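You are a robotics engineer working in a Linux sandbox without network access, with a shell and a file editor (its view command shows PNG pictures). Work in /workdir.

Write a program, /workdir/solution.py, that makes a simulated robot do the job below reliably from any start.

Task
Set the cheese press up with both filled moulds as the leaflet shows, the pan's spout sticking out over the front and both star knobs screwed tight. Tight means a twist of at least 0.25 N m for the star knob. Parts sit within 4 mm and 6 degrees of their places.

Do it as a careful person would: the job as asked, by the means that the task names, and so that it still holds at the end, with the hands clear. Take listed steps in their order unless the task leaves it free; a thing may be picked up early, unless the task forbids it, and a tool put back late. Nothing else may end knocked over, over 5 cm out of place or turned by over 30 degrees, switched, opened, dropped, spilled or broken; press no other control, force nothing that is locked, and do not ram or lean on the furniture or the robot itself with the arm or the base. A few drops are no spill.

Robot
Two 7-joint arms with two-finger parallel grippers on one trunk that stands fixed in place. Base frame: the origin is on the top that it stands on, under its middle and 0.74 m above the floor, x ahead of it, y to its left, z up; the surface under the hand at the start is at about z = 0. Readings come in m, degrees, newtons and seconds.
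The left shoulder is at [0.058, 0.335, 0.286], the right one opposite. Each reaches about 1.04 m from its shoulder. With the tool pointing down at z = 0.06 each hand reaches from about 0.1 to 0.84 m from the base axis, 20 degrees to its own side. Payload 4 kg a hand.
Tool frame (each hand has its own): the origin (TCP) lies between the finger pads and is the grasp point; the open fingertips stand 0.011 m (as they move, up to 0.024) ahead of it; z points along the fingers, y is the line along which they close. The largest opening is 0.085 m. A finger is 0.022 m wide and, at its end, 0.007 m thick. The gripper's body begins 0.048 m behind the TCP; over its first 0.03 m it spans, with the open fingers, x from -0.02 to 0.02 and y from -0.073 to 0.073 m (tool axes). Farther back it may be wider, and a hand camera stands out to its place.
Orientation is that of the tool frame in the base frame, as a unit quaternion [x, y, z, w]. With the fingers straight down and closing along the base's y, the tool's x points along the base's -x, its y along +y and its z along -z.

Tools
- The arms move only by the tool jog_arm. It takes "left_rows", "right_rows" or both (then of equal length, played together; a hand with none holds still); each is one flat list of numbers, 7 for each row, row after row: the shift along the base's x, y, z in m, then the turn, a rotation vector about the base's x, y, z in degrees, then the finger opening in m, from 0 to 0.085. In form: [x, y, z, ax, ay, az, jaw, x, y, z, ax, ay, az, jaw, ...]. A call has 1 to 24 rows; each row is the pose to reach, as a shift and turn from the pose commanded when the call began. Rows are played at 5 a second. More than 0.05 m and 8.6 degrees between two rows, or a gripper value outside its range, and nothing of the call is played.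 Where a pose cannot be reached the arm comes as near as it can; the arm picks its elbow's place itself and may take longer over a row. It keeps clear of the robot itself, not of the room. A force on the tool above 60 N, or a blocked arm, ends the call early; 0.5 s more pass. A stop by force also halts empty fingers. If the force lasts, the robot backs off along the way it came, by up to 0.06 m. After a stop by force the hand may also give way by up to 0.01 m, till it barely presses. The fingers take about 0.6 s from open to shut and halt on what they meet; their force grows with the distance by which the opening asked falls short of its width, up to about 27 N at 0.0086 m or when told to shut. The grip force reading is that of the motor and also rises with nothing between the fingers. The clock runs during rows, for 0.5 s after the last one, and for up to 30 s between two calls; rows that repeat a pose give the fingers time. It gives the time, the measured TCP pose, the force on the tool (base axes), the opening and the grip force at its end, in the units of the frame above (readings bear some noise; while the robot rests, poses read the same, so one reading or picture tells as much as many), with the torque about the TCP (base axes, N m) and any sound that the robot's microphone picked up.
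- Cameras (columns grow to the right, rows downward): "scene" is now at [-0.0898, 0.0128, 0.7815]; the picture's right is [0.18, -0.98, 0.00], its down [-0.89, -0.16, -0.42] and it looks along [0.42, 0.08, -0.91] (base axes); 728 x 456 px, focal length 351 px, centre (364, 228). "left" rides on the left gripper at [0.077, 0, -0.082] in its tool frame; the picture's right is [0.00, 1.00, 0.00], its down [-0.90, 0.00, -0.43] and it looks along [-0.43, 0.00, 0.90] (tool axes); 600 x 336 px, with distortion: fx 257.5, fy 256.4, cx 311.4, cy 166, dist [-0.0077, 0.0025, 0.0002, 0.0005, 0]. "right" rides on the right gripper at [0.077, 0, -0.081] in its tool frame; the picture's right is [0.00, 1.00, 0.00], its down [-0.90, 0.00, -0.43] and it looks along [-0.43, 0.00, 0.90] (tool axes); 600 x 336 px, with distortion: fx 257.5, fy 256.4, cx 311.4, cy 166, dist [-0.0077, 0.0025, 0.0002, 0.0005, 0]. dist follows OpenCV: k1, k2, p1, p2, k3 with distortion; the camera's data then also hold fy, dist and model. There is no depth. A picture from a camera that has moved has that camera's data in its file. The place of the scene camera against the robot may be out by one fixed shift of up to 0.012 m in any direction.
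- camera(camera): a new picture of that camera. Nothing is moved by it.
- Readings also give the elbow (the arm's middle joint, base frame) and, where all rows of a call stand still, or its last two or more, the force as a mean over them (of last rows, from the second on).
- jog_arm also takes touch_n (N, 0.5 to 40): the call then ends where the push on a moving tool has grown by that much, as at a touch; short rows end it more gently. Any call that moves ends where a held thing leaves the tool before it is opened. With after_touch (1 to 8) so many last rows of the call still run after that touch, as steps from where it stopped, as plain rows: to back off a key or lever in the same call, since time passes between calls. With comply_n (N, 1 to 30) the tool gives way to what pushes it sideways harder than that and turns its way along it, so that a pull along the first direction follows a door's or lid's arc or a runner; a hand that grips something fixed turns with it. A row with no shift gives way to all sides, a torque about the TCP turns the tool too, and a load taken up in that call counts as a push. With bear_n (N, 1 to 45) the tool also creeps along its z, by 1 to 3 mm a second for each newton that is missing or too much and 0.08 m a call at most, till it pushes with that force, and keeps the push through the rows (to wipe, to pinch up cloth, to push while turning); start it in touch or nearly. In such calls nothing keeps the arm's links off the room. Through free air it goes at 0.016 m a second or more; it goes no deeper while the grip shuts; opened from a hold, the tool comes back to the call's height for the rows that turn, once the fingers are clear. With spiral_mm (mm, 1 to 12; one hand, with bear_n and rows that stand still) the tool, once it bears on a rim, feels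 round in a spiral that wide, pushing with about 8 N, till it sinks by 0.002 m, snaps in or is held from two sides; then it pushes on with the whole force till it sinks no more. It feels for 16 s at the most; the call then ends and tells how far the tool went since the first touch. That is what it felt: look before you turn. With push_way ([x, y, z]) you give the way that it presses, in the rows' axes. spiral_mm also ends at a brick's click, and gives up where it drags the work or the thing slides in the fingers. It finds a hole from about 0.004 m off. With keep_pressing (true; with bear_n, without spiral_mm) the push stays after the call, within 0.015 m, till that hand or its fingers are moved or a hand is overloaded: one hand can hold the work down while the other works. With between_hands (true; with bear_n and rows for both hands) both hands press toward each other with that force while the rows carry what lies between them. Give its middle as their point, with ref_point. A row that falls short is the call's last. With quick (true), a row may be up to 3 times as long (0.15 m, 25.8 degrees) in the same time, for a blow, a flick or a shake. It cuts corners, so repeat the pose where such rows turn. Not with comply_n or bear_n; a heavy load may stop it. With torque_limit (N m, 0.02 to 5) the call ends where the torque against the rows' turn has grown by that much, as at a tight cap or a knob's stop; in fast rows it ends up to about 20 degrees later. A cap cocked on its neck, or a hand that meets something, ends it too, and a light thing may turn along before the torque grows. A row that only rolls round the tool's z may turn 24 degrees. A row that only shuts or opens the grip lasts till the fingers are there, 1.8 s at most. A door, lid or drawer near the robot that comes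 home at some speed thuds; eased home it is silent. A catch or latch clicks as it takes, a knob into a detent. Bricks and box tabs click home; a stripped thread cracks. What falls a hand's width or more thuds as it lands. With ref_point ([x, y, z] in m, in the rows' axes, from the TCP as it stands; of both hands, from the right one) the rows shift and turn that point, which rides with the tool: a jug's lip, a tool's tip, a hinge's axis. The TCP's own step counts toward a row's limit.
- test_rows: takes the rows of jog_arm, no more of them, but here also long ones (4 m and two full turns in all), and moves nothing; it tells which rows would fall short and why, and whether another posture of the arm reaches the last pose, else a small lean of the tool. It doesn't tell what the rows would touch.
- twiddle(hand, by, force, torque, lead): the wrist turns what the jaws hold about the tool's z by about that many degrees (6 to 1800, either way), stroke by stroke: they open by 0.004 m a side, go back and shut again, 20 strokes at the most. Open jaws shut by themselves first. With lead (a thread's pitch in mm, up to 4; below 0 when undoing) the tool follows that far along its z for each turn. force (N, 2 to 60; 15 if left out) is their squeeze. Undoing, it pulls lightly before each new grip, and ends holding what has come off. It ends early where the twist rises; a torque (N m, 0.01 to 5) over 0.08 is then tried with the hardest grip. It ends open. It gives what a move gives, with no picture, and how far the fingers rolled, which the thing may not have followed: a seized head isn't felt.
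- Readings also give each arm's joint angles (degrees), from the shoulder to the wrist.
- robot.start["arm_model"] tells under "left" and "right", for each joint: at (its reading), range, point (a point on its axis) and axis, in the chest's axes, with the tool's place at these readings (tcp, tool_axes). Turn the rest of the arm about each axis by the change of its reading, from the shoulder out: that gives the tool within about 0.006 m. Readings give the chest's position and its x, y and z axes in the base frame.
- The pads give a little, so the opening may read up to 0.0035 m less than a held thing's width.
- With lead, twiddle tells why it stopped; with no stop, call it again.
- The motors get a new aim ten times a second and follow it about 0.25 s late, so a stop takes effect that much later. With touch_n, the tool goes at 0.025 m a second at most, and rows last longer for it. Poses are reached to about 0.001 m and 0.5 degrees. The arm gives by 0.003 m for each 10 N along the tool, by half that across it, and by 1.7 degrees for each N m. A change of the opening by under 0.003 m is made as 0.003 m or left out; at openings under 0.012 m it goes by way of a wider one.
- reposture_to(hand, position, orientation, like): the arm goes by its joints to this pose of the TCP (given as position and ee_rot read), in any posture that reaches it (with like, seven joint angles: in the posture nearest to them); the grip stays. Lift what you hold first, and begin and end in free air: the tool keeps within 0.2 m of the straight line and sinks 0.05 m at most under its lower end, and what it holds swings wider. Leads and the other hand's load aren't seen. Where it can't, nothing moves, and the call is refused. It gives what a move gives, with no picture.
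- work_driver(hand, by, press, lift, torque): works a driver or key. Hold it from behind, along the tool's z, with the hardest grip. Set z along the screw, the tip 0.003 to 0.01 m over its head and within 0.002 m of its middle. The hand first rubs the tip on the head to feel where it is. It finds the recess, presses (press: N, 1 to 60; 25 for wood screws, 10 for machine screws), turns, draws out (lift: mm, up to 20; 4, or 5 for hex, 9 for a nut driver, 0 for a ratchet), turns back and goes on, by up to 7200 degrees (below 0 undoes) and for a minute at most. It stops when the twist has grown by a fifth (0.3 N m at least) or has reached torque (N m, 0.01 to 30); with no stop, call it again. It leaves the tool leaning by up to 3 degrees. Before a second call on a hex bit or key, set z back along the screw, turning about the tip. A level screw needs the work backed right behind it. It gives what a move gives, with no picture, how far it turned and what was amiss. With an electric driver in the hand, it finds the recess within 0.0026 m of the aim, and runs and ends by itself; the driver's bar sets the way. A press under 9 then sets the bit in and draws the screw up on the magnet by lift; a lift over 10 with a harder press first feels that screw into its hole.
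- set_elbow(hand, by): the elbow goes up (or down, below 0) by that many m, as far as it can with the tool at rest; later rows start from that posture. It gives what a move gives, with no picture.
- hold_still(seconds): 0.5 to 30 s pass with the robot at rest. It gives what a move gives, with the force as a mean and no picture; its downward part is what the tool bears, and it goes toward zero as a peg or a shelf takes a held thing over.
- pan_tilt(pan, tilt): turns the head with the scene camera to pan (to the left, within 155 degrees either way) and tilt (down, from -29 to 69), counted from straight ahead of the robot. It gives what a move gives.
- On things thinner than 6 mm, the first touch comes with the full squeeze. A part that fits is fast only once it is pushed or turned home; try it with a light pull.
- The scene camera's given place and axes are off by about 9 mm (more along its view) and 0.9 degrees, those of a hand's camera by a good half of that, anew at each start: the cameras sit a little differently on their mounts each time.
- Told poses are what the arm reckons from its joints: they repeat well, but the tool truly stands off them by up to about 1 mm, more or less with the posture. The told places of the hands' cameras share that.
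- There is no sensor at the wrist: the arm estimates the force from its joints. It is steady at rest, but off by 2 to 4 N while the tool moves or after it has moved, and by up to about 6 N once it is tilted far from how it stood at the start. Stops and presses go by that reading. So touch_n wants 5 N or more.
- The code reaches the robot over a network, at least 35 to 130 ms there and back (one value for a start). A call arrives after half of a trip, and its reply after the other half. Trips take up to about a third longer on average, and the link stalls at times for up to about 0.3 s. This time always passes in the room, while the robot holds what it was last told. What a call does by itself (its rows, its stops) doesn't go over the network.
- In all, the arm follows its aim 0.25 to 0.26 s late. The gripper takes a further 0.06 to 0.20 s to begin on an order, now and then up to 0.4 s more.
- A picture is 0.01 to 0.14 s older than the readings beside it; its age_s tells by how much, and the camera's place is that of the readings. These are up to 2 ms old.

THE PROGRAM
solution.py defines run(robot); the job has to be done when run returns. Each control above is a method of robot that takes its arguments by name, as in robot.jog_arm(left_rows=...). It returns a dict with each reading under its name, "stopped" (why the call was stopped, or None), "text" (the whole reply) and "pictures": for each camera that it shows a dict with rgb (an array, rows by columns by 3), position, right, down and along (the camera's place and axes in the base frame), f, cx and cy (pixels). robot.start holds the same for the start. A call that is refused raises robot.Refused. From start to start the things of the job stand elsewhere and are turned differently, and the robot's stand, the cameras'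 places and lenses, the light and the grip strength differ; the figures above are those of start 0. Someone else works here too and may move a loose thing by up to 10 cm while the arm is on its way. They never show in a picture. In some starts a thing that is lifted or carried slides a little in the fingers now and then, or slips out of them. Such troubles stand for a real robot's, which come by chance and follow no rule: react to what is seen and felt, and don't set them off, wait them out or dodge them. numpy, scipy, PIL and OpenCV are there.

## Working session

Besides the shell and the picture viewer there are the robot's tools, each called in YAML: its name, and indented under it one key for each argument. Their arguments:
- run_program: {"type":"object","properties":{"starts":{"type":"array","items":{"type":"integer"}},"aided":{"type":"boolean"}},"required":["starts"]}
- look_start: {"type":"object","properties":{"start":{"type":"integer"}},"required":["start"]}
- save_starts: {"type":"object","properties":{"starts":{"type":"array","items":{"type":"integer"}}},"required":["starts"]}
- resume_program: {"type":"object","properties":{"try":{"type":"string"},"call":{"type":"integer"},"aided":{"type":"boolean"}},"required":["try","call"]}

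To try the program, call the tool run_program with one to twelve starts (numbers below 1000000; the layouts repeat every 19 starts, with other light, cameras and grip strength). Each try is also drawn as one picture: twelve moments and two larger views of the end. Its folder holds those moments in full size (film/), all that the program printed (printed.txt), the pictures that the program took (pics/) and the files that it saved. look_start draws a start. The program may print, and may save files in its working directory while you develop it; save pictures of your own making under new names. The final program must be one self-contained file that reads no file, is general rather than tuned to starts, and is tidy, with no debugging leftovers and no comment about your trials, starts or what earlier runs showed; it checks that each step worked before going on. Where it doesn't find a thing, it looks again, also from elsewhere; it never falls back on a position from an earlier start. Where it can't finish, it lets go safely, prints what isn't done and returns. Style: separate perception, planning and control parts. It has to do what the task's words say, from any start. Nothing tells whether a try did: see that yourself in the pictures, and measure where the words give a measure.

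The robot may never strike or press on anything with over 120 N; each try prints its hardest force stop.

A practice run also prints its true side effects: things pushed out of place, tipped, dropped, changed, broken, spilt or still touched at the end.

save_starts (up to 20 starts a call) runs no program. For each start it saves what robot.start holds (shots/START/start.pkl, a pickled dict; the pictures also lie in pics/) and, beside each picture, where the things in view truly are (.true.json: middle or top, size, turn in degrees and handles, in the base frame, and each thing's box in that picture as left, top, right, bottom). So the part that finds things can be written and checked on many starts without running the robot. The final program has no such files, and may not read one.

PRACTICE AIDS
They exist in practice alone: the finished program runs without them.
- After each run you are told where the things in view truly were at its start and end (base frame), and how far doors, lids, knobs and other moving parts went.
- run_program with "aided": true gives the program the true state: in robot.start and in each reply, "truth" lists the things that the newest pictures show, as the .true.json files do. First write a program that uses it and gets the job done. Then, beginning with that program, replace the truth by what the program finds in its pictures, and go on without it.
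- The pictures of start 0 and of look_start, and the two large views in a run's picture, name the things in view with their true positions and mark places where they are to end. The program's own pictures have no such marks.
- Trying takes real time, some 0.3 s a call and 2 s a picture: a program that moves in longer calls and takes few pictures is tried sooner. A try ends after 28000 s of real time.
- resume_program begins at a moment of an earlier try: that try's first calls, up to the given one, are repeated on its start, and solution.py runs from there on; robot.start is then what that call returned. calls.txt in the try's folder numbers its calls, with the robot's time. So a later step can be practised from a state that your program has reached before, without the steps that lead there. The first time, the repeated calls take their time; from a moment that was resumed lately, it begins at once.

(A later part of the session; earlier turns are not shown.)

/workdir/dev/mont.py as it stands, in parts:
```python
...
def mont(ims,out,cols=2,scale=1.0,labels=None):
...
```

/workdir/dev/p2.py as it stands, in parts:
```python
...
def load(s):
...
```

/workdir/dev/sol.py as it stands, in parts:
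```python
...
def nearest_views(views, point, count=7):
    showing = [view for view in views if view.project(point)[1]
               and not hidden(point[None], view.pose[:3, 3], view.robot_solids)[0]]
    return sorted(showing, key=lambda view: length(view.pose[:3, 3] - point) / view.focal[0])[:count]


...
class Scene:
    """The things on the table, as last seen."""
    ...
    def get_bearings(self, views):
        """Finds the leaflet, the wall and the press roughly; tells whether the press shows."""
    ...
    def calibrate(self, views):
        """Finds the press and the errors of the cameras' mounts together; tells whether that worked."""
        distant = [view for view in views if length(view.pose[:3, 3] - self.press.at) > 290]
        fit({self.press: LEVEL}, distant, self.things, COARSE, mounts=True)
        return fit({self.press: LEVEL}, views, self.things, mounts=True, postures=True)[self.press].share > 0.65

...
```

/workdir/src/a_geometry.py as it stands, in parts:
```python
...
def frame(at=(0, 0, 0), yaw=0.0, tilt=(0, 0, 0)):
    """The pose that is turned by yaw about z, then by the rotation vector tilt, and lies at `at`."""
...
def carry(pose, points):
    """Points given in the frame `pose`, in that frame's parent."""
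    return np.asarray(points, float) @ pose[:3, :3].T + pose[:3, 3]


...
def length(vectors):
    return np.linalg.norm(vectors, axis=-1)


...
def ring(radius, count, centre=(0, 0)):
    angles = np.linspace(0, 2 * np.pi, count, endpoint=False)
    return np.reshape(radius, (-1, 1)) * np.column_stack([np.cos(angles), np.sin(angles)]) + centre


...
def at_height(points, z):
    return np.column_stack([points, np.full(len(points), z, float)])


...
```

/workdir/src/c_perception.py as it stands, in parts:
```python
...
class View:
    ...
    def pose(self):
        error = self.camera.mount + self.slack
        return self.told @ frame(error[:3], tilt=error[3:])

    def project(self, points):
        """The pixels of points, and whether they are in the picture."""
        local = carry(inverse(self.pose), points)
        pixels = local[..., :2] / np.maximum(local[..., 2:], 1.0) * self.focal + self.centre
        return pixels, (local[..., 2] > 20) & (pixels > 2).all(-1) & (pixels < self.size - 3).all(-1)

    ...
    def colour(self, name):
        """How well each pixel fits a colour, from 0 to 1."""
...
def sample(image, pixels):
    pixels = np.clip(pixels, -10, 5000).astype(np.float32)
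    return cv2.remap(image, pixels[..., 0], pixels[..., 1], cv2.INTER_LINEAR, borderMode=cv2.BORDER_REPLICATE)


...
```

```bash
cd /workdir && cat src/e_planning.py
```

```text
# ======================================================================================
# Planning
# ======================================================================================

DOWN = frame(tilt=(180, 0, 0))
EYE_IN_TOOL = np.array([77.0, 0.0, -82.0])
GAZE_IN_TOOL = unit(np.array([-0.33, 0.0, 0.94]))
MARGINS = (2, 4, 7, 11, 16)


def tool_frame(place):
    """The tool's pose for a place: x, y, z, the bearing of its camera's side, and its lean about x and y."""
    return frame(place[:3], place[3], (place[4], place[5], 0)) @ DOWN


def place_of(hand, tool, roll_near=0.0):
    """The place for a tool pose, with its bearing wound so that the wrist's roll is near `roll_near`."""
    upright = tool @ DOWN
    middle = bearing(wrist_of(tool) - SHOULDERS[hand]) + roll_near
    return np.array([*tool[:3, 3], middle + wrapped(yaw_of(upright) - middle), *tilt_from(UP, upright[:3, 2])[:2]])


def parking(hand):
    return tool_frame((290, HANDS[hand] * 610, 300, HANDS[hand] * 50, 0, 0))


def beyond(value, limit, scale):
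    return (np.maximum(value - limit, 0) / scale) ** 2


def strain(hand, tools):
    """How awkward tool poses are for an arm with its elbow up; from about 4 on they are out of reach."""
    reach = wrist_of(tools) - SHOULDERS[hand]
    distance, out = length(reach), unit(reach * [1, 1, 0])
    lift = np.arcsin(reach[..., 2] / distance) + np.arccos(
        np.clip((UPPER_ARM**2 + distance**2 - FOREARM**2) / (2 * UPPER_ARM * distance), -1, 1)
    )
    forearm = unit(reach - UPPER_ARM * (out * np.cos(lift)[..., None] + UP * np.sin(lift)[..., None]))
    pointing = tools[..., :3, 2]
    bend = np.degrees(np.arccos(np.clip((forearm * pointing).sum(-1), -1, 1)))
    roll = np.degrees(np.arccos(np.clip((unit(np.cross(pointing, forearm)) * tools[..., :3, 1]).sum(-1), -1, 1)))
    swing = HANDS[hand] * bearing(reach)
    return (
        beyond(300, distance, 25) + beyond(distance, 680, 24) + beyond(190, length(reach[..., :2]), 45)
        + beyond(bend, 100, 10) + beyond(25, bend, 18) + beyond(roll, 110, 28)
        + beyond(-55, swing, 25) + beyond(swing, 100, 25) + 0.1 * (roll / 90) ** 2
    )


class Relief:
    """The height of whatever stands on the table, seen from above."""

    CELL, CORNER, CELLS = 2.0, np.array([-200.0, -1000.0]), np.array([600, 1000])

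    def __init__(self, solids):
        self.heights = np.zeros(self.CELLS, np.float32)
        self._widened = {}
        for solid in solids:
            extent = np.abs(solid.pose[:2, :3]) @ solid.half
            low, high = self._cells(solid.pose[:2, 3] - extent), self._cells(solid.pose[:2, 3] + extent) + 1
            xs, ys = (self.CORNER[i] + self.CELL * np.arange(low[i], high[i]) for i in (0, 1))
            enter, leave = solid.span(lattice(xs, ys, [2000.0])[:, :, 0], -UP)
            patch = self.heights[low[0] : high[0], low[1] : high[1]]
            np.maximum(patch, np.where(enter < leave, 2000 - enter, 0), out=patch, casting="unsafe")

    def _cells(self, points):
        return np.clip(np.rint((points[..., :2] - self.CORNER) / self.CELL).astype(int), 0, self.CELLS - 1)

    def under(self, points, margin=0):
        """The greatest height within `margin` of each point."""
        if margin not in self._widened:
            width = 2 * round(margin / self.CELL) + 1
            self._widened[margin] = cv2.dilate(self.heights, cv2.getStructuringElement(cv2.MORPH_ELLIPSE, (width, width)))
        cells = self._cells(points)
        return self._widened[margin][cells[..., 0], cells[..., 1]]

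    def clearance(self, tool, opening):
        """The room that the hand has at a pose and on its way straight down to it; 0 if it touches something."""
        skin = hand_skin(round(opening))
        points = carry(tool, skin)
        behind_tips = tip_reach(opening) - skin[:, 2]
        room = 0
        for margin in MARGINS:
            if (points[:, 2] - np.minimum(margin, 0.3 * behind_tips) < self.under(points, margin)).any():
                break
            room = margin
        return room


@functools.cache
def hand_skin(opening):
    return np.vstack([solid.skin(np.clip(solid.half.mean() * 0.7, 7, 20)) for solid in hand_solids(opening)])


def crowding(room):
    """The cost of having only so much room."""
    return np.inf if room == 0 else 6.0 / room - 6.0 / MARGINS[-1]


def in_between(start, end, step, turn):
    """Places from one to another, without the first, at most `step` mm and `turn` degrees apart."""
    count = max(length(end[:3] - start[:3]) / step, length(end[3:] - start[3:]) / turn)
    return np.linspace(start, end, max(1, int(np.ceil(count))) + 1)[1:]


def tool_frames(places):
    turns = Rotation.from_rotvec(at_height(places[:, 4:], 0), degrees=True)
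    turns = turns * Rotation.from_rotvec(places[:, 3:4] * UP, degrees=True)
    poses = np.tile(np.eye(4), (len(places), 1, 1))
    poses[:, :3, :3], poses[:, :3, 3] = turns.as_matrix(), places[:, :3]
    return poses @ DOWN


def routes(hand, start, goal, hull, relief, loaded):
    """Ways from one place to another as lists of corner places, the best first.

    `hull` holds points of the hand and its load in the tool frame. A load travels low.
    """
    margin, headroom, floor = (10, 14, 45) if loaded else (22, 25, 95)

    def spread_out(places):
        tools = tool_frames(places)
        return np.einsum("nij,kj->nki", tools[:, :3, :3], hull) + tools[:, None, :3, 3] * [1, 1, 0]

    ends = spread_out(np.array([start, goal]))

    def lowest(one, other):
        points = spread_out(np.vstack([one, in_between(one, other, 14, 5)]))
        from_ends = np.minimum(length(points - ends[0]), length(points - ends[1]))
        ground = np.where(from_ends > 2 * margin, relief.under(points, margin), relief.under(points, 4))
        return (np.maximum(ground + headroom, floor) - points[..., 2]).max()

    def lifted(place, z):
        return np.array([*place[:2], z, *place[3:]])

    def way_by(via):
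        if via is None:
            z = lowest(start, goal)
            return [start, lifted(start, max(z, start[2])), lifted(goal, max(z, goal[2])), goal]
        first, second = lowest(start, via), lowest(via, goal)
        if not loaded:
            first = second = max(first, second, (start[2] + goal[2]) / 2)
        return [start, lifted(start, max(first, start[2])), lifted(via, first), lifted(via, second),
                lifted(goal, max(second, goal[2])), goal]

    def cost(way):
        places = np.vstack([in_between(a, b, 30, 12) for a, b in itertools.pairwise(way)])
        awkward = np.maximum(strain(hand, tool_frames(places)).max(), 0.5)
        heights = places[:, 2].max() + places[:, 2].mean()
        return len(places) / 40 + awkward + heights / (150 if loaded else 1500) + len(way) / 40

    ways = [way_by(None)]
    if length(goal[:2] - start[:2]) > 40 or abs(goal[3] - start[3]) > 40:
        spots = [ring(110, 8, (start[:2] + goal[:2]) / 2), ring(220, 8, (start[:2] + goal[:2]) / 2)]
        spots += [ring(radius, 8, goal[:2]) for radius in (75, 150) if loaded]
        for spot in np.vstack(spots):
            before, after = length(spot - start[:2]), length(goal[:2] - spot)
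            for share in [before / (before + after)] + [1.0] * loaded:
                ways.append(way_by(np.array([*spot, 0, *(start + share * (goal - start))[3:]])))
    return sorted(ways, key=cost)


def viewpoint(hand, target, distance, relief, opening, wish=None):
    """A tool pose whose camera looks at a point from the given distance, at the lowest cost; None if none.

    `wish` gives a further cost for a pose.
    """
    sight = EYE_IN_TOOL + distance * GAZE_IN_TOOL
    choices = []
    for yaw, pitch in itertools.product(range(0, 360, 15), (-15, 0, 15, 30)):
        tool = frame(yaw=yaw) @ frame(tilt=(0, -pitch, 0)) @ DOWN
        tool[:3, 3] = target - tool[:3, :3] @ sight
        choices.append((strain(hand, tool) + ((pitch - 12) / 35) ** 2 + (wish(tool) if wish else 0), tool))
    for cost, tool in sorted(choices, key=lambda choice: choice[0]):
        if cost < 5 and relief.clearance(raised(tool, -15), opening) == MARGINS[-1]:
            return tool
    return None


# ---- Grasps --------------------------------------------------------------------------


@dataclass
class Hold:
    """Where a kind of part is pinched: at which spots (x, y, bearing of the hand's camera side), and how."""

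    spots: list
    floor: float
    width: float
    openings: tuple
    leans: tuple = (0, 12, -12, 24, -24, 35, -35)


HOLDS = {
    PAN: Hold([(x, 54.5, yaw) for x in (0, 25, -25) for yaw in (0, 180)], 6.5, 3, (24, 14)),
    GRID: Hold([(0, 0, 90), (0, 0, -90)], 12, 10, (26,)),
    MOULD: Hold([(*spot, bearing(spot) + s * 90) for spot in ring(40.5, 24) for s in SIDES], 45, 4, (22, 14)),
    FOLLOWER: Hold([(0, 0, yaw) for yaw in ANY_SPIN], 18, 30, (44, 38)),
    BEAM: Hold([(0, 0, 0), (0, 0, 180)], 3.5, 40, (56, 48)),
    WASHER: Hold([(0, 0, yaw) for yaw in ANY_SPIN], 1.3, 29, (42, 37)),
    KNOB: Hold([(*spot, bearing(spot) + s * 90) for spot in ring(2, 5) for s in SIDES], 11.5, 46, (60, 55)),
}


@dataclass
class Grasp:
    """The tool's pose in the part's frame, and the jaws' opening before and while they hold."""

    pose: np.ndarray
    opening: float
    width: float
    lean: float
    cost: float


def grasps(kind):
    hold = HOLDS[kind]
    for (x, y, yaw), lean, opening in itertools.product(hold.spots, hold.leans, hold.openings):
        # A leaning finger reaches a flat part only with its lower corner.
        aside = -np.clip(lean / 3, -8, 8) if kind is WASHER else 0.0
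        z = hold.floor + (11 - abs(aside)) * np.sin(np.radians(abs(lean)))
        pose = frame((x, y, z), yaw) @ frame(tilt=(0, -lean, 0)) @ DOWN @ frame((-aside, 0, -tip_reach(hold.width)))
        cost = (lean / (14 if kind is WASHER else 22)) ** 2 + 0.4 * (opening < hold.openings[0]) + (kind is PAN) * abs(x) / 40
        yield Grasp(pose, opening, hold.width, lean, cost)


@dataclass
class Transfer:
    """Which hand takes a part by which grasp to which pose."""

    hand: str
    grasp: Grasp
    goal: np.ndarray
    cost: float


def roll_of(hand, tools):
    return wrapped(bearing(tools[..., :3, 0]) - bearing(wrist_of(tools) - SHOULDERS[hand]))


def transfers(part, goal, spins, relief, screwing=False):
    """Ways to take a part to a goal pose, which may be turned by any of the spins; the best first."""
    goals = np.array([goal @ frame(yaw=spin) for spin in spins])
    drafts = []
    for hand, grasp in itertools.product(HANDS, grasps(part.kind)):
        if screwing and grasp.lean:
            continue
        take, puts = part.pose @ grasp.pose, goals @ grasp.pose
        taking = grasp.cost + max(strain(hand, take), strain(hand, raised(take, 110)))
        putting = strain(hand, puts) + np.abs(roll_of(hand, puts) - roll_of(hand, take)) / 400
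        if screwing:
            putting += ((roll_of(hand, puts) - 95) / 40) ** 2
        drafts += [(taking + cost, hand, grasp, index) for index, cost in enumerate(putting) if taking + cost < 14]

    @functools.cache
    def crowded(opening, *tool):
        return crowding(relief.clearance(np.reshape(tool, (4, 4)), opening))

    found = []
    for cost, hand, grasp, index in sorted(drafts, key=lambda draft: draft[0]):
        if len(found) >= 12 and cost > found[11].cost:
            break
        for pose in (part.pose, goals[index]):
            if cost < np.inf:
                cost += crowded(grasp.opening, *(pose @ grasp.pose).round(2).ravel())
        if cost < np.inf:
            bisect.insort(found, Transfer(hand, grasp, goals[index], cost), key=lambda transfer: transfer.cost)
    return found[:12]


def resting_places(part, relief):
    """Poses on the free table, within easy reach, where a part can be put down to be taken anew."""
    spots = lattice(np.arange(240, 581, 20), np.arange(-440, 441, 20)).reshape(-1, 2)
    room = relief.under(spots[:, None] + np.vstack([ring(part.kind.size + 35, 24), ring(part.kind.size, 12), (0, 0)]), 16)
    spots = spots[room.max(1) == 0]
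    spots = sorted(spots, key=lambda spot: length(spot - part.at[:2]) / 3 + abs(spot[0] - 420) + abs(spot[1]) / 2)
    return [frame((*spot, 0)) for spot in spots[:24:4]]


# ---- The places of the parts ---------------------------------------------------------


@dataclass(eq=False)
class Seat:
    """A part's place: `x` along the press and `z` over the table. Its way in begins at the height `mouth`."""

    kind: Kind
    x: float
    z: float
    mouth: float
    within: "Seat | None" = None
    part: "Thing | None" = None

    def pose(self, press):
        """The pose for the part; one that goes into another part follows that part's true place."""
        base = press.pose
        if self.within:
            holder = self.within.part
            turn = 0 if holder.kind.round else wrapped(2 * (yaw_of(holder.pose) - yaw_of(base))) / 2
            base = frame((*holder.at[:2], 0), yaw_of(base) + turn) @ frame((-self.within.x, 0, 0))
        return base @ frame((self.x, 0, self.z))


def leaflet_steps():
    """The seats in the order of the leaflet."""
    pan = Seat(PAN, 0, 30, 36)
    grid = Seat(GRID, 0, 34, 52, pan)
    moulds = [Seat(MOULD, -s * MOULD_X, 40, 46, grid) for s in SIDES]
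    followers = [Seat(FOLLOWER, mould.x, 78, 102, mould) for mould in moulds]
    washers = [Seat(WASHER, s * POST_X, 141, POST_TOP) for s in SIDES]
    knobs = [Seat(KNOB, s * POST_X, 147, POST_TOP) for s in SIDES]
    return [pan, grid, *moulds, *followers, Seat(BEAM, 0, 119, POST_TOP), *washers, *knobs]
```

```bash
cd /workdir && cat src/g_control.py; cat dev/t_survey.py; cat dev/build.py
```

```text
# ======================================================================================
# Control
# ======================================================================================


class Setback(Exception):
    """A step did not work out; it may be tried again."""


class Rig:
    """The robot, with its newest readings."""

    def __init__(self, robot):
        self.robot, self.readings = robot, robot.start
        self.cameras = {name: Camera() for name in ("scene", *HANDS)}
        self.arms = {hand: Arm(self, hand) for hand in HANDS}

    def call(self, control, **arguments):
        try:
            self.readings = getattr(self.robot, control)(**arguments)
        except self.robot.Refused as refusal:
            raise Setback(f"{control} was refused: {refusal}") from refusal
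        return self.readings

    def view_of(self, name, picture):
        solids = list(ROBOT_STAND)
        for hand, arm in self.arms.items():
            shape = finger_solids(arm.opening) if hand == name else hand_solids(arm.opening)
            solids += [solid.moved(arm.tool) for solid in shape] + arm_solids(hand, arm.elbow, arm.tool)
        return View(self.cameras[name], picture, solids)

    def look(self, name):
        self.call("hold_still", seconds=0.5)
        return self.view_of(name, self.robot.camera(camera=name)["pictures"][name])


class Arm:
    """One arm. `aim` is the pose and `jaw` the opening that it was last told to take."""

    def __init__(self, rig, hand):
        self.rig, self.hand = rig, hand
        self.aim, self.jaw = self.tool, min(self.opening, WIDEST)
        self.load = None
        self.grip = None

    def reading(self, name):
        return np.array(self.rig.readings[f"{self.hand}_{name}"], float)

    @property
    def tool(self):
        pose = frame(self.reading("position") * 1000)
        pose[:3, :3] = Rotation.from_quat(self.reading("ee_rot")).as_matrix()
        return pose

    @property
    def opening(self):
        return float(self.reading("gripper_width")) * 1000

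    @property
    def elbow(self):
        return self.reading("elbow") * 1000

    @property
    def place(self):
        """The place of the aim, wound as the wrist is."""
        roll = -HANDS[self.hand] * self.reading("joint angles")[6]
        return place_of(self.hand, self.aim, np.clip(roll, -120, 120))

    def _rows(self, tools):
        rows, previous = [], np.zeros(3)
        for tool in tools:
            turn = turn_between(self.aim, tool)
            previous = min(turn, turn - 360 * unit(turn), key=lambda choice: length(choice - previous))
            rows += [*(tool[:3, 3] - self.aim[:3, 3]) / 1000, *previous, self.jaw / 1000]
        return {f"{self.hand}_rows": [float(number) for number in rows]}

    def play(self, tools, **options):
        """Runs through poses; tells whether a touch or twist ended that. Any other stop is a Setback."""
        for first in range(0, len(tools), 20):
            batch = tools[first : first + 20]
            stopped = self.rig.call("jog_arm", **self._rows(batch), **options)["stopped"]
            self.aim = self.tool if stopped else batch[-1]
            if self.load and "left the tool" in (stopped or ""):
                self._note_loss()
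            if stopped and "asked" in stopped:
                return True
            if stopped:
                raise Setback(f"the {self.hand} arm was stopped: {stopped}")
        return False

    def _note_loss(self):
        lost, self.load = self.load, None
        lost.pose = self.tool @ self.grip
        raise Setback(f"the {lost.kind.name} slipped out of the {self.hand} hand")

    def reaches(self, way):
        places = np.vstack([in_between(a, b, 250, 60) for a, b in itertools.pairwise(way)])
        return "every row is in reach" in self.rig.robot.test_rows(**self._rows(tool_frames(places[:24])))["text"]

    def follow(self, way):
        """Goes along a way, with a moment's rest at each corner, so as not to cut it."""
        step, turn = (26, 6) if self.load else (44, 8)
        places = []
        for start, end in itertools.pairwise(way):
            if np.abs(end - start).max() > 0.05:
                places += places[-1:] + list(in_between(start, end, step, turn))
        if places:
            self.play(tool_frames(np.array(places)))

    def go(self, tool, step=20.0, **options):
        """Goes straight to a nearby pose, by the shortest turn; tells whether a touch ended that."""
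        start, end = self.place, place_of(self.hand, tool)
        end[3] = start[3] + wrapped(end[3] - start[3])
        return self.play(tool_frames(in_between(start, end, step, 6)), **options)

    def settle(self, tool):
        """Goes to a nearby pose and takes out what the arm then still lacks."""
        self.go(tool)
        for _ in range(2):
            if length(self.tool[:3, 3] - tool[:3, 3]) < 0.45 and length(turn_between(self.tool, tool)) < 0.25:
                break
            self.aim = self.tool
            self.go(tool)

    def straighten(self):
        """Brings the elbow back over the shoulder; for use at the parking place."""
        if abs(self.reading("joint angles")[2]) > 20:
            self.rig.call(
                "reposture_to",
                hand=self.hand,
                position=(self.aim[:3, 3] / 1000).tolist(),
                orientation=Rotation.from_matrix(self.aim[:3, :3]).as_quat().tolist(),
                like=[-50, 9, 0, 99, 0, 73, 0],
            )
            self.aim = self.tool

    def set_jaw(self, opening):
        self.jaw = float(np.clip(opening, 0, WIDEST))
        self.play([self.aim])



import pickle
def run(robot):
    rig=Rig(robot); LOG=[]
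    def look(c,tag):
        rd=rig.call('hold_still',seconds=0.5); r=robot.camera(camera=c); LOG.append((tag,c,r,rd))
        if c!='scene' and strain(c,rig.arms[c].tool)>0.5: print(tag,c,rd[c+'_joint angles'],np.round(rig.arms[c].tool[:3,3]),round(float(strain(c,rig.arms[c].tool)),2))
    for c in robot.start['pictures']: LOG.append(('start',c,robot.start,robot.start))
    V=[rig.view_of(c,p) for c,p in robot.start['pictures'].items()]
    leaf=Thing(LEAFLET,suspects(LEAFLET,V,count=1)[0]); press=Thing(PRESS,suspects(PRESS,V,[leaf],count=1)[0])
    wall=box((leaf.at[0]+110,1000),(-1000,1000),(0,1500))
    def relief(h):
        o=rig.arms['left' if h=='right' else 'right']
        return Relief(ROBOT_STAND+leaf.solids+press.solids+[wall,box((0,800),(-800,800),(0,70))]+[s.moved(o.tool) for s in hand_solids(o.opening)])
    def travel(h,tool):
        a=rig.arms[h]; R=relief(h)
        for k,way in enumerate(routes(h,a.place,place_of(h,tool),hand_skin(round(a.opening)),R,False)[:5]):
            if a.reaches(way):
                if k: print('route',k)
                return a.follow(way)
        print('NO ROUTE',h,place_of(h,tool).round(),robot.test_rows(**a._rows(tool_frames(np.vstack([in_between(p,q,250,60) for p,q in itertools.pairwise(way)]))))['text'][:400])
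    try:
        for h in HANDS: travel(h,parking(h))
        look('scene','parked')
        for h,s in HANDS.items():
            R=relief(h)
            def roll(r): return lambda t: ((wrapped(place_of(h,t)[3]-bearing(wrist_of(t)-SHOULDERS[h]))-r)/25)**2
            end=press.at+[0,s*120,30]
            for tag,tgt,d,w in [('wide',(270,s*470,0),430,None),('wide',(570,s*450,0),430,None),('wide',(520,s*130,0),430,None),
                  ('press',press.at+[0,0,30],330,roll(90)),('press',end,220,roll(70)),('press',end,220,roll(-20)),('press',press.at+[0,0,30],300,roll(-100)),('wide',(170,s*110,0),400,None)]:
                t=viewpoint(h,np.array(tgt,float),d,R,85,w)
                if t is None: print('no viewpoint',h,tag,tgt); continue
                travel(h,t); look(h,tag)
            travel(h,parking(h)); q=rig.readings[h+'_joint angles']; rig.arms[h].straighten(); print('parked',q,rig.readings[h+'_joint angles'],rig.arms[h].tool[:3,3])
    finally:
        pickle.dump(LOG,open('survey.pkl','wb'))
import glob,sys
src=''.join(open(f).read() for f in sorted(glob.glob('/workdir/src/*.py')))
open('/workdir/dev/sol.py','w').write(src)
extra=''.join(open('/workdir/dev/'+f).read() for f in sys.argv[1:] if f!='final')
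if len(sys.argv)>1: open('/workdir/solution.py','w').write(src+extra)
```

```bash
cd /workdir && cat dev/p2.py dev/p5.py dev/tools.py dev/p3.py dev/mont.py dev/showlog.py; ls runs runs/012_start1 shots/0; cat shots/0/pics/*scene.true.json | head -80
```

```text
from tools import *
import glob
NAMES={'whey pan':PAN,'draining grid':GRID,'filled cheese mould':MOULD,'wooden follower':FOLLOWER,'thick washer':WASHER,'press beam':BEAM,'star knob':KNOB,'leaflet':LEAFLET}
def load(s):
    f=sorted(glob.glob(f'runs/*_start{s}/survey.pkl'))[-1]; L=pickle.load(open(f,'rb'))
    cams={c:Camera() for c in ('scene','left','right')}
    V=[]
    for t,c,r,rd in L:
        v=View(cams[c],r['pictures'][c],rsolids(rd,c)); v.tag=t; v.name=c; V.append(v)
    truth={}
    for t,c,r,rd in L:
        tr=r.get('truth',[]); tr=tr['things'] if isinstance(tr,dict) else tr
        for x in tr: truth[(x['name'],tuple(x['centre']))]=x
    return V,cams,list(truth.values())
def terr(t,truth):
    c=carry(t.pose,{PAN:(0,-14,11),GRID:(0,0,15),MOULD:(0,0,31),FOLLOWER:(0,0,20),WASHER:(0,0,3),BEAM:(0,0,11),KNOB:(0,0,14),LEAFLET:(0,0,133)}.get(t.kind,(0,0,0)))
    T=[x for x in truth if NAMES.get(x['name']) is t.kind]
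    if not T: return None
    x=min(T,key=lambda x:length(np.array(x['centre'])*1000-c)); return c-np.array(x['centre'])*1000-(carry(frame(yaw=x['yaw']),(0,2,0)) if t.kind is KNOB else 0),x
if __name__=='__main__':
  for s in map(int,sys.argv[1:]):
    V,cams,truth=load(s); t0=time.time()
    leaf=Thing(LEAFLET,suspects(LEAFLET,V,count=1)[0]); press=Thing(PRESS,suspects(PRESS,V,[leaf],count=1)[0])
    far=[v for v in V if length(v.pose[:3,3]-press.at)>290]
    m=fit({press:LEVEL},far,reaches=COARSE,mounts=True)[press]
    m2=fit({press:LEVEL},V,mounts=True,postures=True)[press]
    print('start',s,show(press.pose),round(m.share,2),round(m2.share,2),*[c.mount for c in cams.values()],round(time.time()-t0,1))
    TH=[press]
    for k,n in ((LEAFLET,1),(PEG_BOARD,1),(BEAM,1),(PAN,1),(GRID,1),(MOULD,2),(FOLLOWER,2),(KNOB,2),(WASHER,2)):
        t0=time.time(); R=[]
        for p in suspects(k,V,[t for t in TH if t.kind is LEAFLET],count=n+2):
            P=[p,p@frame(yaw=180)] if k is PAN else [p@frame(yaw=a) for a in(0,24,48)] if k is KNOB else [p]
            t,m=best_fit(k,P,V,TH,FREE if k in(KNOB,WASHER) else LEVEL,COARSE if k is LEAFLET else FINE); R.append((m.share,t,m))
        o=sorted(R,key=lambda r:-r[0]); TH+=[r[1] for r in o[:n]]
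        print(' ',k.name,round(time.time()-t0,1),' | '.join(f"{sh:.2f}/{m.expected:.0f} "+(f"{terr(t,truth)[0].round(1)} y{yaw_of(t.pose):.0f}/{terr(t,truth)[1]['yaw']:.0f} t{tilt_of(t.pose):.0f}" if terr(t,truth) and length(terr(t,truth)[0])<40 else str(t.at.round())) for sh,t,m in R))
    mont([overlay(v,TH,1.4)[:470,:840] for v in V if v.tag!='start'][0:12:2],'v/a.png',2)
from p2 import *
for s in map(int,sys.argv[1:]):
    V,cams,truth=load(s); t0=time.time()
    S=Scene(); S.get_bearings(sorted(V[:3],key=lambda v:v.name!='scene')); w0=S.wall
    ok=S.calibrate(V); S.take_stock(V); S.refine(V); S.find_wall(V)
    print(s,ok,'wall',w0,S.wall,show(S.press.pose),round(time.time()-t0),'s',len(S.things),' '.join(f"{t.kind.name[-6:]}{terr(t,truth)[0].round(1) if terr(t,truth) else ''}{'t%d'%tilt_of(t.pose) if tilt_of(t.pose)>0.1 else ''}" for t in S.things))
    for v in V: v._colours={}
    pickle.dump(([(t.kind.name,t.pose) for t in S.things],S.wall),open(f'v/scene{s}.pkl','wb'))
import sys,pickle,json,time
sys.path.insert(0,'/workdir/dev')
from sol import *
import sol
from mont import mont
np.set_printoptions(suppress=True,linewidth=170,precision=2)
def tool_pose(r,h):
    T=frame(np.array(r[h+'_position'])*1000); T[:3,:3]=Rotation.from_quat(r[h+'_ee_rot']).as_matrix(); return T
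def rsolids(r,cam):
    S=list(ROBOT_STAND)
    for h in HANDS:
        T=tool_pose(r,h); w=r[h+'_gripper_width']*1000
        S+=[s.moved(T) for s in (finger_solids(w) if h==cam else hand_solids(w))]+arm_solids(h,np.array(r[h+'_elbow'])*1000,T)
    return S
def overlay(view,things,sc=2,crop=None,scenery=()):
    im=np.clip(view.image[:,:,::-1]*85,0,255).astype(np.uint8)
    im=cv2.resize(im,None,fx=sc,fy=sc,interpolation=cv2.INTER_CUBIC); P=[]
    for t in things:
        e=Edges(t,view,[s.grown(.5) for o in set(things)|set(scenery) if o is not t for s in o.solids])
        if not len(e.points): continue
        e.search(2); h=e.hits(); uv=view.project(carry(t.pose,e.points))[0]; P.append(uv)
        for u,k in zip((uv+.5)*sc-.5,h):
            cv2.circle(im,(int(u[0]*8),int(u[1]*8)),6,(0,255,0) if k==1 else (255,255,0) if k>0 else (255,0,255),-1,cv2.LINE_AA,3)
    if crop and P:
        uv=np.vstack(P); a=np.clip(((uv.min(0)-crop)*sc).astype(int),0,None); b=((uv.max(0)+crop)*sc).astype(int); im=im[a[1]:b[1],a[0]:b[0]]
    return im
def show(T): return f"({T[0,3]:.1f},{T[1,3]:.1f},{T[2,3]:.1f}) yaw {yaw_of(T):.1f} tilt {tilt_of(T):.1f}"
def load_log(path,cams):
    return [View(cams[c],r['pictures'][c],rsolids(rd,c)) for t,c,r,rd in pickle.load(open(path,'rb'))]
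from p2 import *
def ortho(v,T,hx,hy,res,a=(1,0,0),b=(0,1,0),step=10):
    s=np.arange(-hx,hx,res); t=np.arange(hy,-hy,-res)
    P=carry(T,s[None,:,None]*np.array(a)+t[:,None,None]*np.array(b)); uv=v.project(P)[0].astype(np.float32)
    im=np.clip(cv2.remap(v.image,uv[...,0],uv[...,1],cv2.INTER_CUBIC)[:,:,::-1]*95,0,255).astype(np.uint8).copy()
    for k in range(-int(hx//step),int(hx//step)+1):
        c=min(int((k*step+hx)/res),im.shape[1]-1); im[::6,c]=(0,255,255); cv2.putText(im,str(k*step),(c,10),0,0.33,(255,255,255))
    for k in range(-int(hy//step),int(hy//step)+1):
        r=min(int((hy-k*step)/res),im.shape[0]-1); im[r,::6]=(0,255,255); cv2.putText(im,str(k*step),(0,r),0,0.33,(255,255,255))
    return im
if __name__=='__main__':
    cams={c:Camera() for c in ('scene','left','right')}
    V=load_log('runs/004_start0/e2.pkl',cams)
    press=Thing(PRESS,frame((265,0,0),90)); fit({press:LEVEL},V[:8]+V[22:26],reaches=COARSE,mounts=True)
    E=load_log('runs/010_start0/e8.pkl',cams)
    def side(v,c,hx=35,hy=25):
        d=unit((c-v.pose[:3,3])*[1,1,0]); return ortho(v,frame(c),hx,hy,0.16,(d[1],-d[0],0),(0,0,1),5)
    k=np.array([464,-70,28.])
    ims=[ortho(V[0],frame((440,-110,8),90),100,70,0.45),ortho(V[20],frame((464,-70,30),90),35,35,0.16,step=5),side(E[0],k),side(E[0],np.array([434,-140,28.])),side(V[27],np.array([470,-324,20.]),45,25),ortho(V[19],frame((400,110,6),90),100,70,0.45)]
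    mont(ims,'v/a.png',3)
import cv2,numpy as np,sys
def mont(ims,out,cols=2,scale=1.0,labels=None):
    L=[]
    for i,im in enumerate(ims):
        im=cv2.resize(im,None,fx=scale,fy=scale,interpolation=cv2.INTER_CUBIC if scale>1 else cv2.INTER_AREA)
        if labels: cv2.putText(im,str(labels[i]),(4,16),0,0.5,(0,255,255),1)
        L.append(im)
    H=max(i.shape[0] for i in L);W=max(i.shape[1] for i in L)
    rows=(len(L)+cols-1)//cols
    M=np.zeros((rows*H,cols*W,3),np.uint8)
    for i,im in enumerate(L): M[i//cols*H:i//cols*H+im.shape[0],i%cols*W:i%cols*W+im.shape[1]]=im
    cv2.imwrite(out,M)
if __name__=='__main__':
    out,cols,scale=sys.argv[1],int(sys.argv[2]),float(sys.argv[3])
    fs=sys.argv[4:]
    mont([cv2.imread(f)[::-1,::-1].copy() if 'scene' not in f and 'pics/' in f else cv2.imread(f) for f in fs],out,cols,scale,[f.split('/')[-1] for f in fs])
import pickle,sys
sys.path.insert(0,'dev')
from mont import mont
L=pickle.load(open(sys.argv[1],'rb')); cols=int(sys.argv[2]); sc=float(sys.argv[3])
idx=[int(a) for a in sys.argv[4:]] or range(len(L))
mont([L[i][2]['pictures'][L[i][1]]['rgb'][:336,:600,::-1].copy() for i in idx],'v/a.png',cols,sc,[f'{i} {L[i][0]}' for i in idx])
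runs:
002_start0
003_start0
004_start0
005_start0
006_start0
007_start0
008_start0
009_start0
010_start0
011_start2
011_start3
012_start1
012_start10
012_start12
012_start2
012_start3
012_start4
012_start8
012_start9

runs/012_start1:
calls.txt
film
film.png
pics
printed.txt
solution.py
survey.pkl

shots/0:
pics
start.pkl
{"time_s": 0.0, "things": [{"name": "whey pan", "centre": [0.25, 0.357, 0.011], "size": [0.232, 0.14, 0.022], "yaw": -96.0, "tilt": 0, "foot_top_z": [0.0, 0.022], "box": [196, 182, 302, 246]}, {"name": "draining grid", "centre": [0.419, 0.244, 0.015], "size": [0.223, 0.103, 0.03], "yaw": -91.0, "tilt": 0, "foot_top_z": [0.0, 0.03], "box": [263, 148, 353, 193]}, {"name": "filled cheese mould", "centre": [0.102, -0.147, 0.031], "size": [0.084, 0.084, 0.062], "yaw": -96.0, "tilt": 0, "foot_top_z": [0.0, 0.062], "box": [429, 286, 475, 331]}, {"name": "wooden follower", "centre": [0.47, -0.324, 0.02], "size": [0.075, 0.075, 0.04], "yaw": -178.0, "tilt": 0, "foot_top_z": [0.0, 0.04], "box": [511, 169, 542, 195]}, {"name": "thick washer", "centre": [0.47, 0.037, 0.003], "size": [0.029, 0.029, 0.006], "yaw": -53.0, "tilt": 0, "foot_top_z": [0.0, 0.006], "box": [382, 159, 393, 170]}, {"name": "filled cheese mould", "centre": [0.181, -0.385, 0.031], "size": [0.084, 0.084, 0.062], "yaw": -87.0, "tilt": 0, "foot_top_z": [0.0, 0.062], "box": [538, 268, 591, 311]}, {"name": "wooden follower", "centre": [0.291, -0.262, 0.02], "size": [0.075, 0.075, 0.04], "yaw": -80.0, "tilt": 0, "foot_top_z": [0.0, 0.04], "box": [485, 226, 518, 256]}, {"name": "thick washer", "centre": [0.396, 0.064, 0.003], "size": [0.029, 0.029, 0.006], "yaw": 69.0, "tilt": 0, "foot_top_z": [0.0, 0.006], "box": [368, 181, 380, 192]}, {"name": "press beam", "centre": [0.597, 0.243, 0.011], "size": [0.33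, 0.04, 0.022], "yaw": 105.0, "tilt": 0, "foot_top_z": [0.0, 0.022], "box": [263, 104, 381, 130]}, {"name": "star knob", "centre": [0.464, -0.07, 0.022], "size": [0.048, 0.046, 0.028], "yaw": -90.0, "tilt": 0, "foot_top_z": [0.008, 0.036], "box": [420, 157, 439, 174]}, {"name": "star knob", "centre": [0.434, -0.14, 0.022], "size": [0.048, 0.046, 0.028], "yaw": -85.0, "tilt": 0, "foot_top_z": [0.008, 0.036], "box": [446, 171, 466, 188]}, {"name": "leaflet", "centre": [0.636, -0.192, 0.133], "size": [0.42, 0.193, 0.265], "yaw": -87.0, "tilt": 0, "foot_top_z": [0.0, 0.265], "box": [400, 21, 606, 162]}]}
```

View /workdir/start0/pics/000_scene.png

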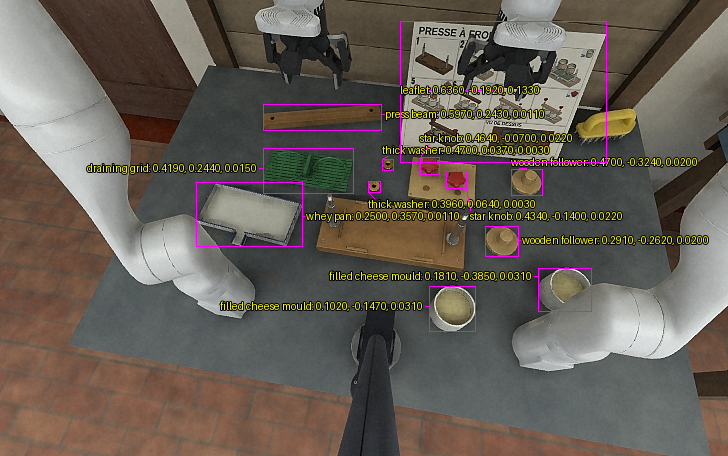

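```bash
cd /workdir && python - <<'E'
import sys; sys.path.insert(0,'dev')
from mont import mont
import cv2,pickle
ims=[pickle.load(open(f'shots/{s}/start.pkl','rb'))['pictures']['scene']['rgb'][:400,90:680,::-1].copy() for s in range(1,13)]
mont(ims,'v/a.png',3,1.0,list(range(1,13)))
E
```

```text
(no output)
```

View /workdir/v/a.png

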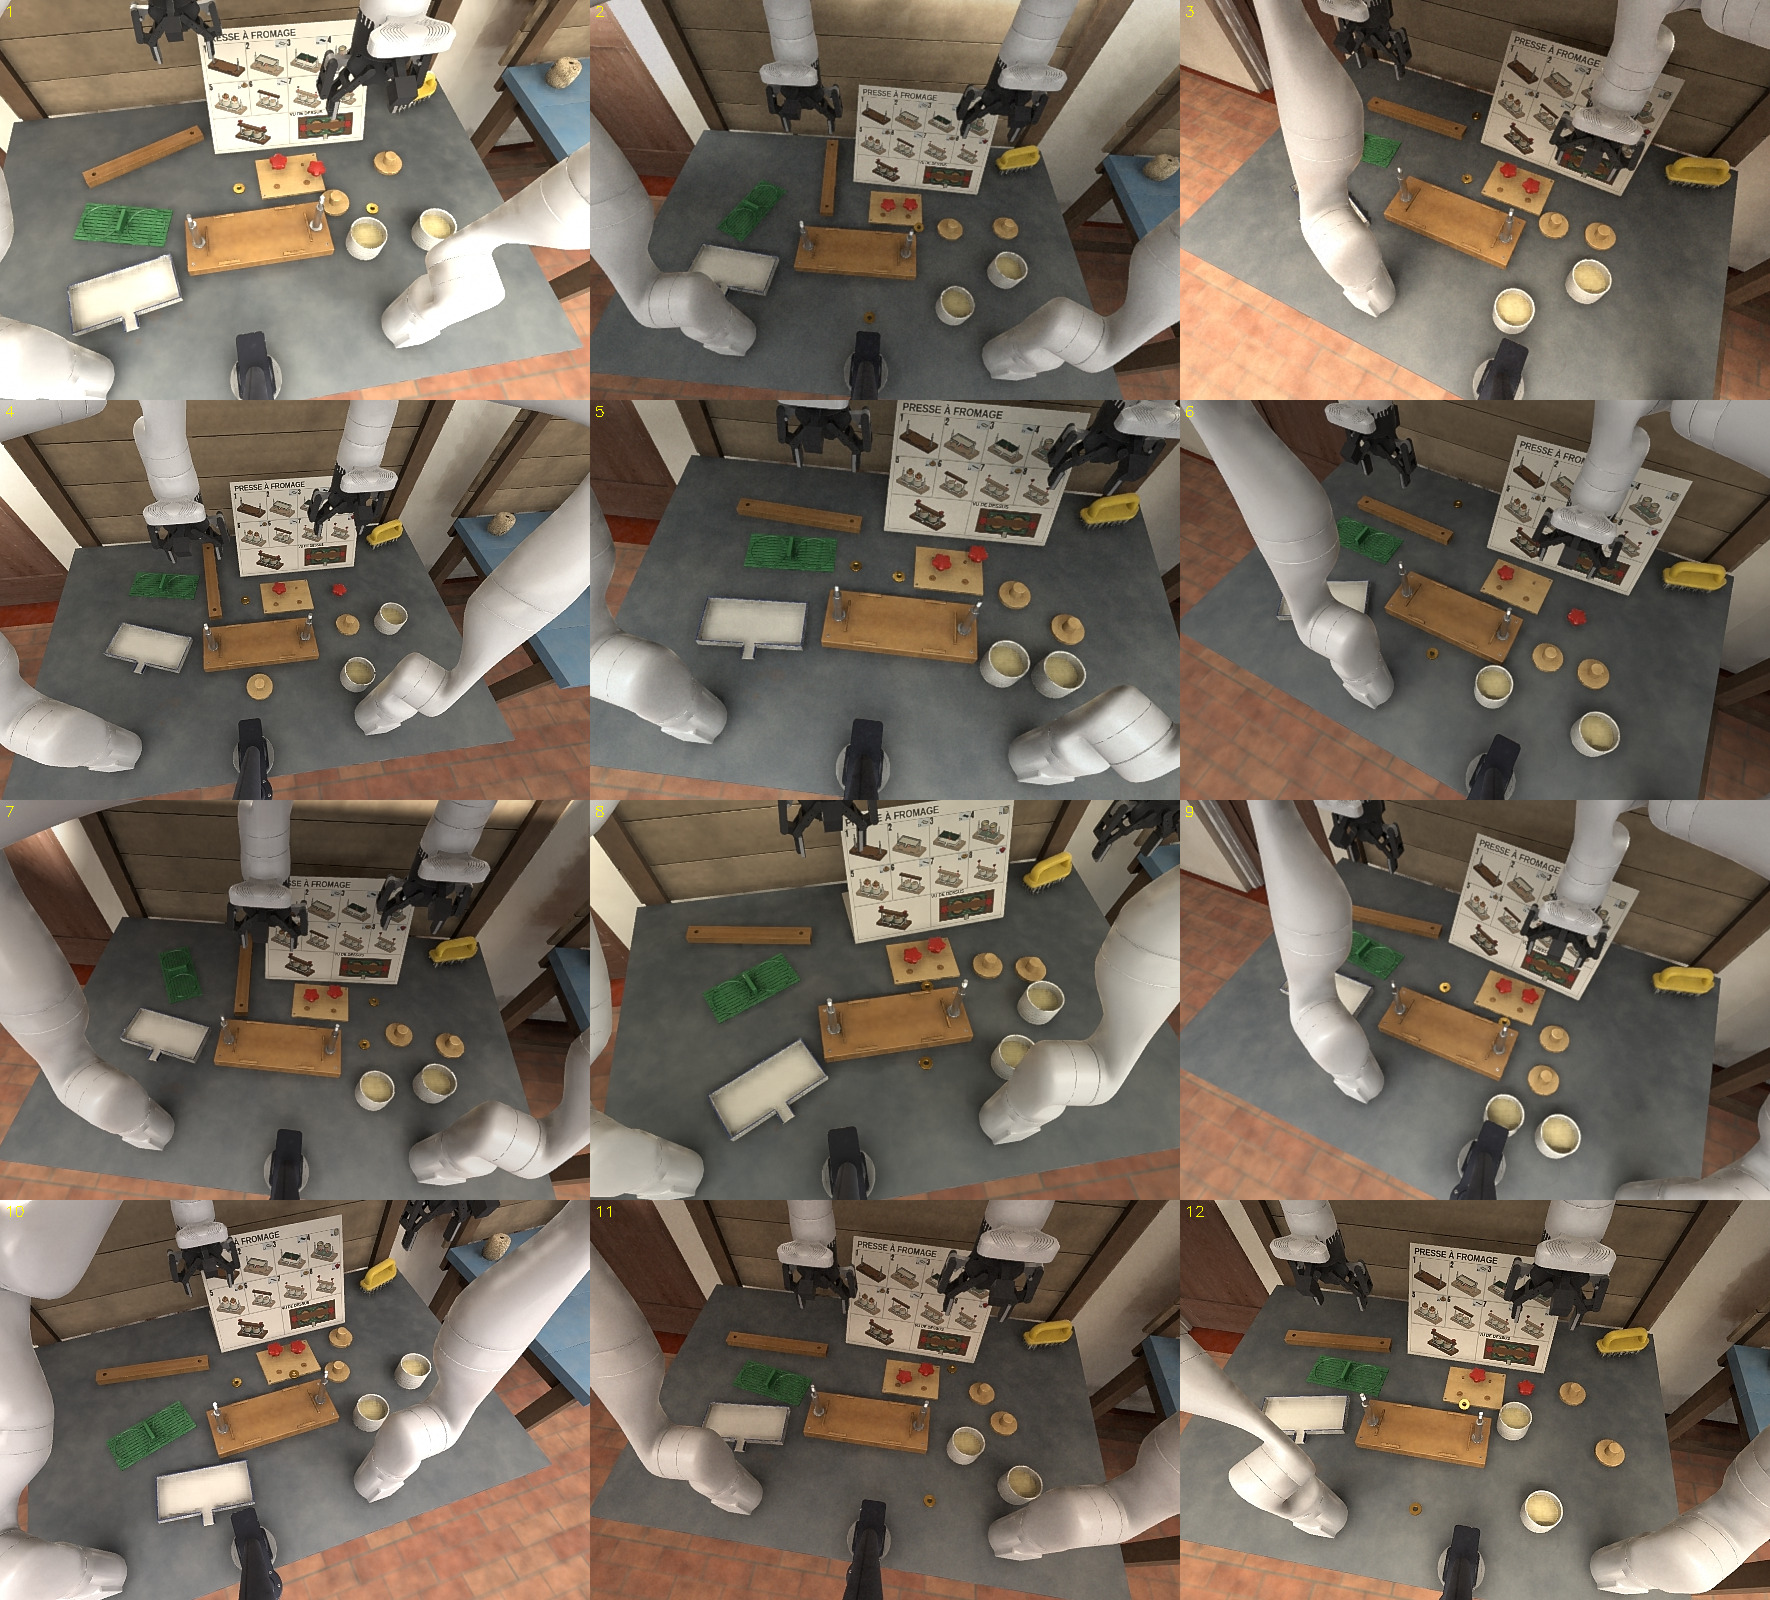

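```bash
cd /workdir && cat > dev/p6.py <<'E'
from p2 import *
# close-ups of the true washers in all views of a survey
s=int(sys.argv[1]); name=sys.argv[2] if len(sys.argv)>2 else 'thick washer'
V,cams,truth=load(s)
S=Scene(); S.get_bearings(sorted(V[:3],key=lambda v:v.name!='scene')); S.calibrate(V)
ims=[];lab=[]
for x in truth:
    if x['name']!=name: continue
    c=np.array(x['centre'])*1000; print(x)
    for v in nearest_views(V,c,8):
        uv=v.project(c)[0]; d=length(v.pose[:3,3]-c); r=int(max(x['size'])*1000*1.0*v.focal[0]/d)+3
        im=np.clip(v.image[:,:,::-1]*85,0,255).astype(np.uint8)
        im=cv2.getRectSubPix(im,(2*r,2*r),tuple(map(float,uv))); ims.append(cv2.resize(im,(180,180),interpolation=cv2.INTER_CUBIC)); lab.append(f'{v.name[0]} {d:.0f}')
        P=carry(frame(c),at_height(ring(10,12),3)); px=v.project(P)[0][None]
        col=sample(v.image,px)[0]; l=np.log(col+.04)
        print('  ',v.name,round(d),'brass',sample(v.colour('brass'),px).mean().round(2),'wood',sample(v.colour('wood'),px).mean().round(2),np.median(l[:,0]-l[:,1]).round(2),np.median(l[:,1]-l[:,2]).round(2),np.median(np.log(col.mean(1)+.04)).round(2))
mont(ims,'v/a.png',8,1,lab)
E
python dev/build.py && python dev/p6.py 12
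```

```text
{'name': 'thick washer', 'centre': [0.114, 0.129, 0.003], 'size': [0.029, 0.029, 0.006], 'yaw': 91.0, 'tilt': 0, 'foot_top_z': [0.0, 0.006]}
   right 339 brass 0.0 wood 0.0 -0.07 -0.09 0.85
   left 372 brass 0.0 wood 0.0 -0.06 0.03 0.84
   left 375 brass 0.0 wood 0.0 -0.06 -0.08 1.09
   left 398 brass 0.03 wood 0.0 0.01 0.41 0.91
   left 402 brass 0.32 wood 0.08 0.08 0.5 0.71
   right 407 brass 0.0 wood 0.0 -0.08 -0.1 1.02
   left 427 brass 0.0 wood 0.0 -0.06 -0.1 1.02
   scene 822 brass 0.93 wood 1.0 0.27 0.64 0.24
{'name': 'thick washer', 'centre': [0.425, 0.061, 0.01], 'size': [0.029, 0.029, 0.006], 'yaw': 21.0, 'tilt': 28, 'foot_top_z': [-0.002, 0.021]}
   right 265 brass 0.0 wood 0.0 -0.06 0.12 0.77
   right 270 brass 0.0 wood 0.0 -0.07 0.07 0.74
   left 350 brass 0.0 wood 0.0 -0.06 0.09 1.03
   left 367 brass 1.0 wood 1.0 0.26 0.75 0.38
   left 374 brass 0.0 wood 0.0 -0.05 0.33 0.88
   right 390 brass 0.0 wood 0.0 -0.07 0.07 0.96
   left 441 brass 0.83 wood 1.0 0.23 0.68 0.46
   left 472 brass 0.3 wood 0.03 0.08 0.5 0.72
```

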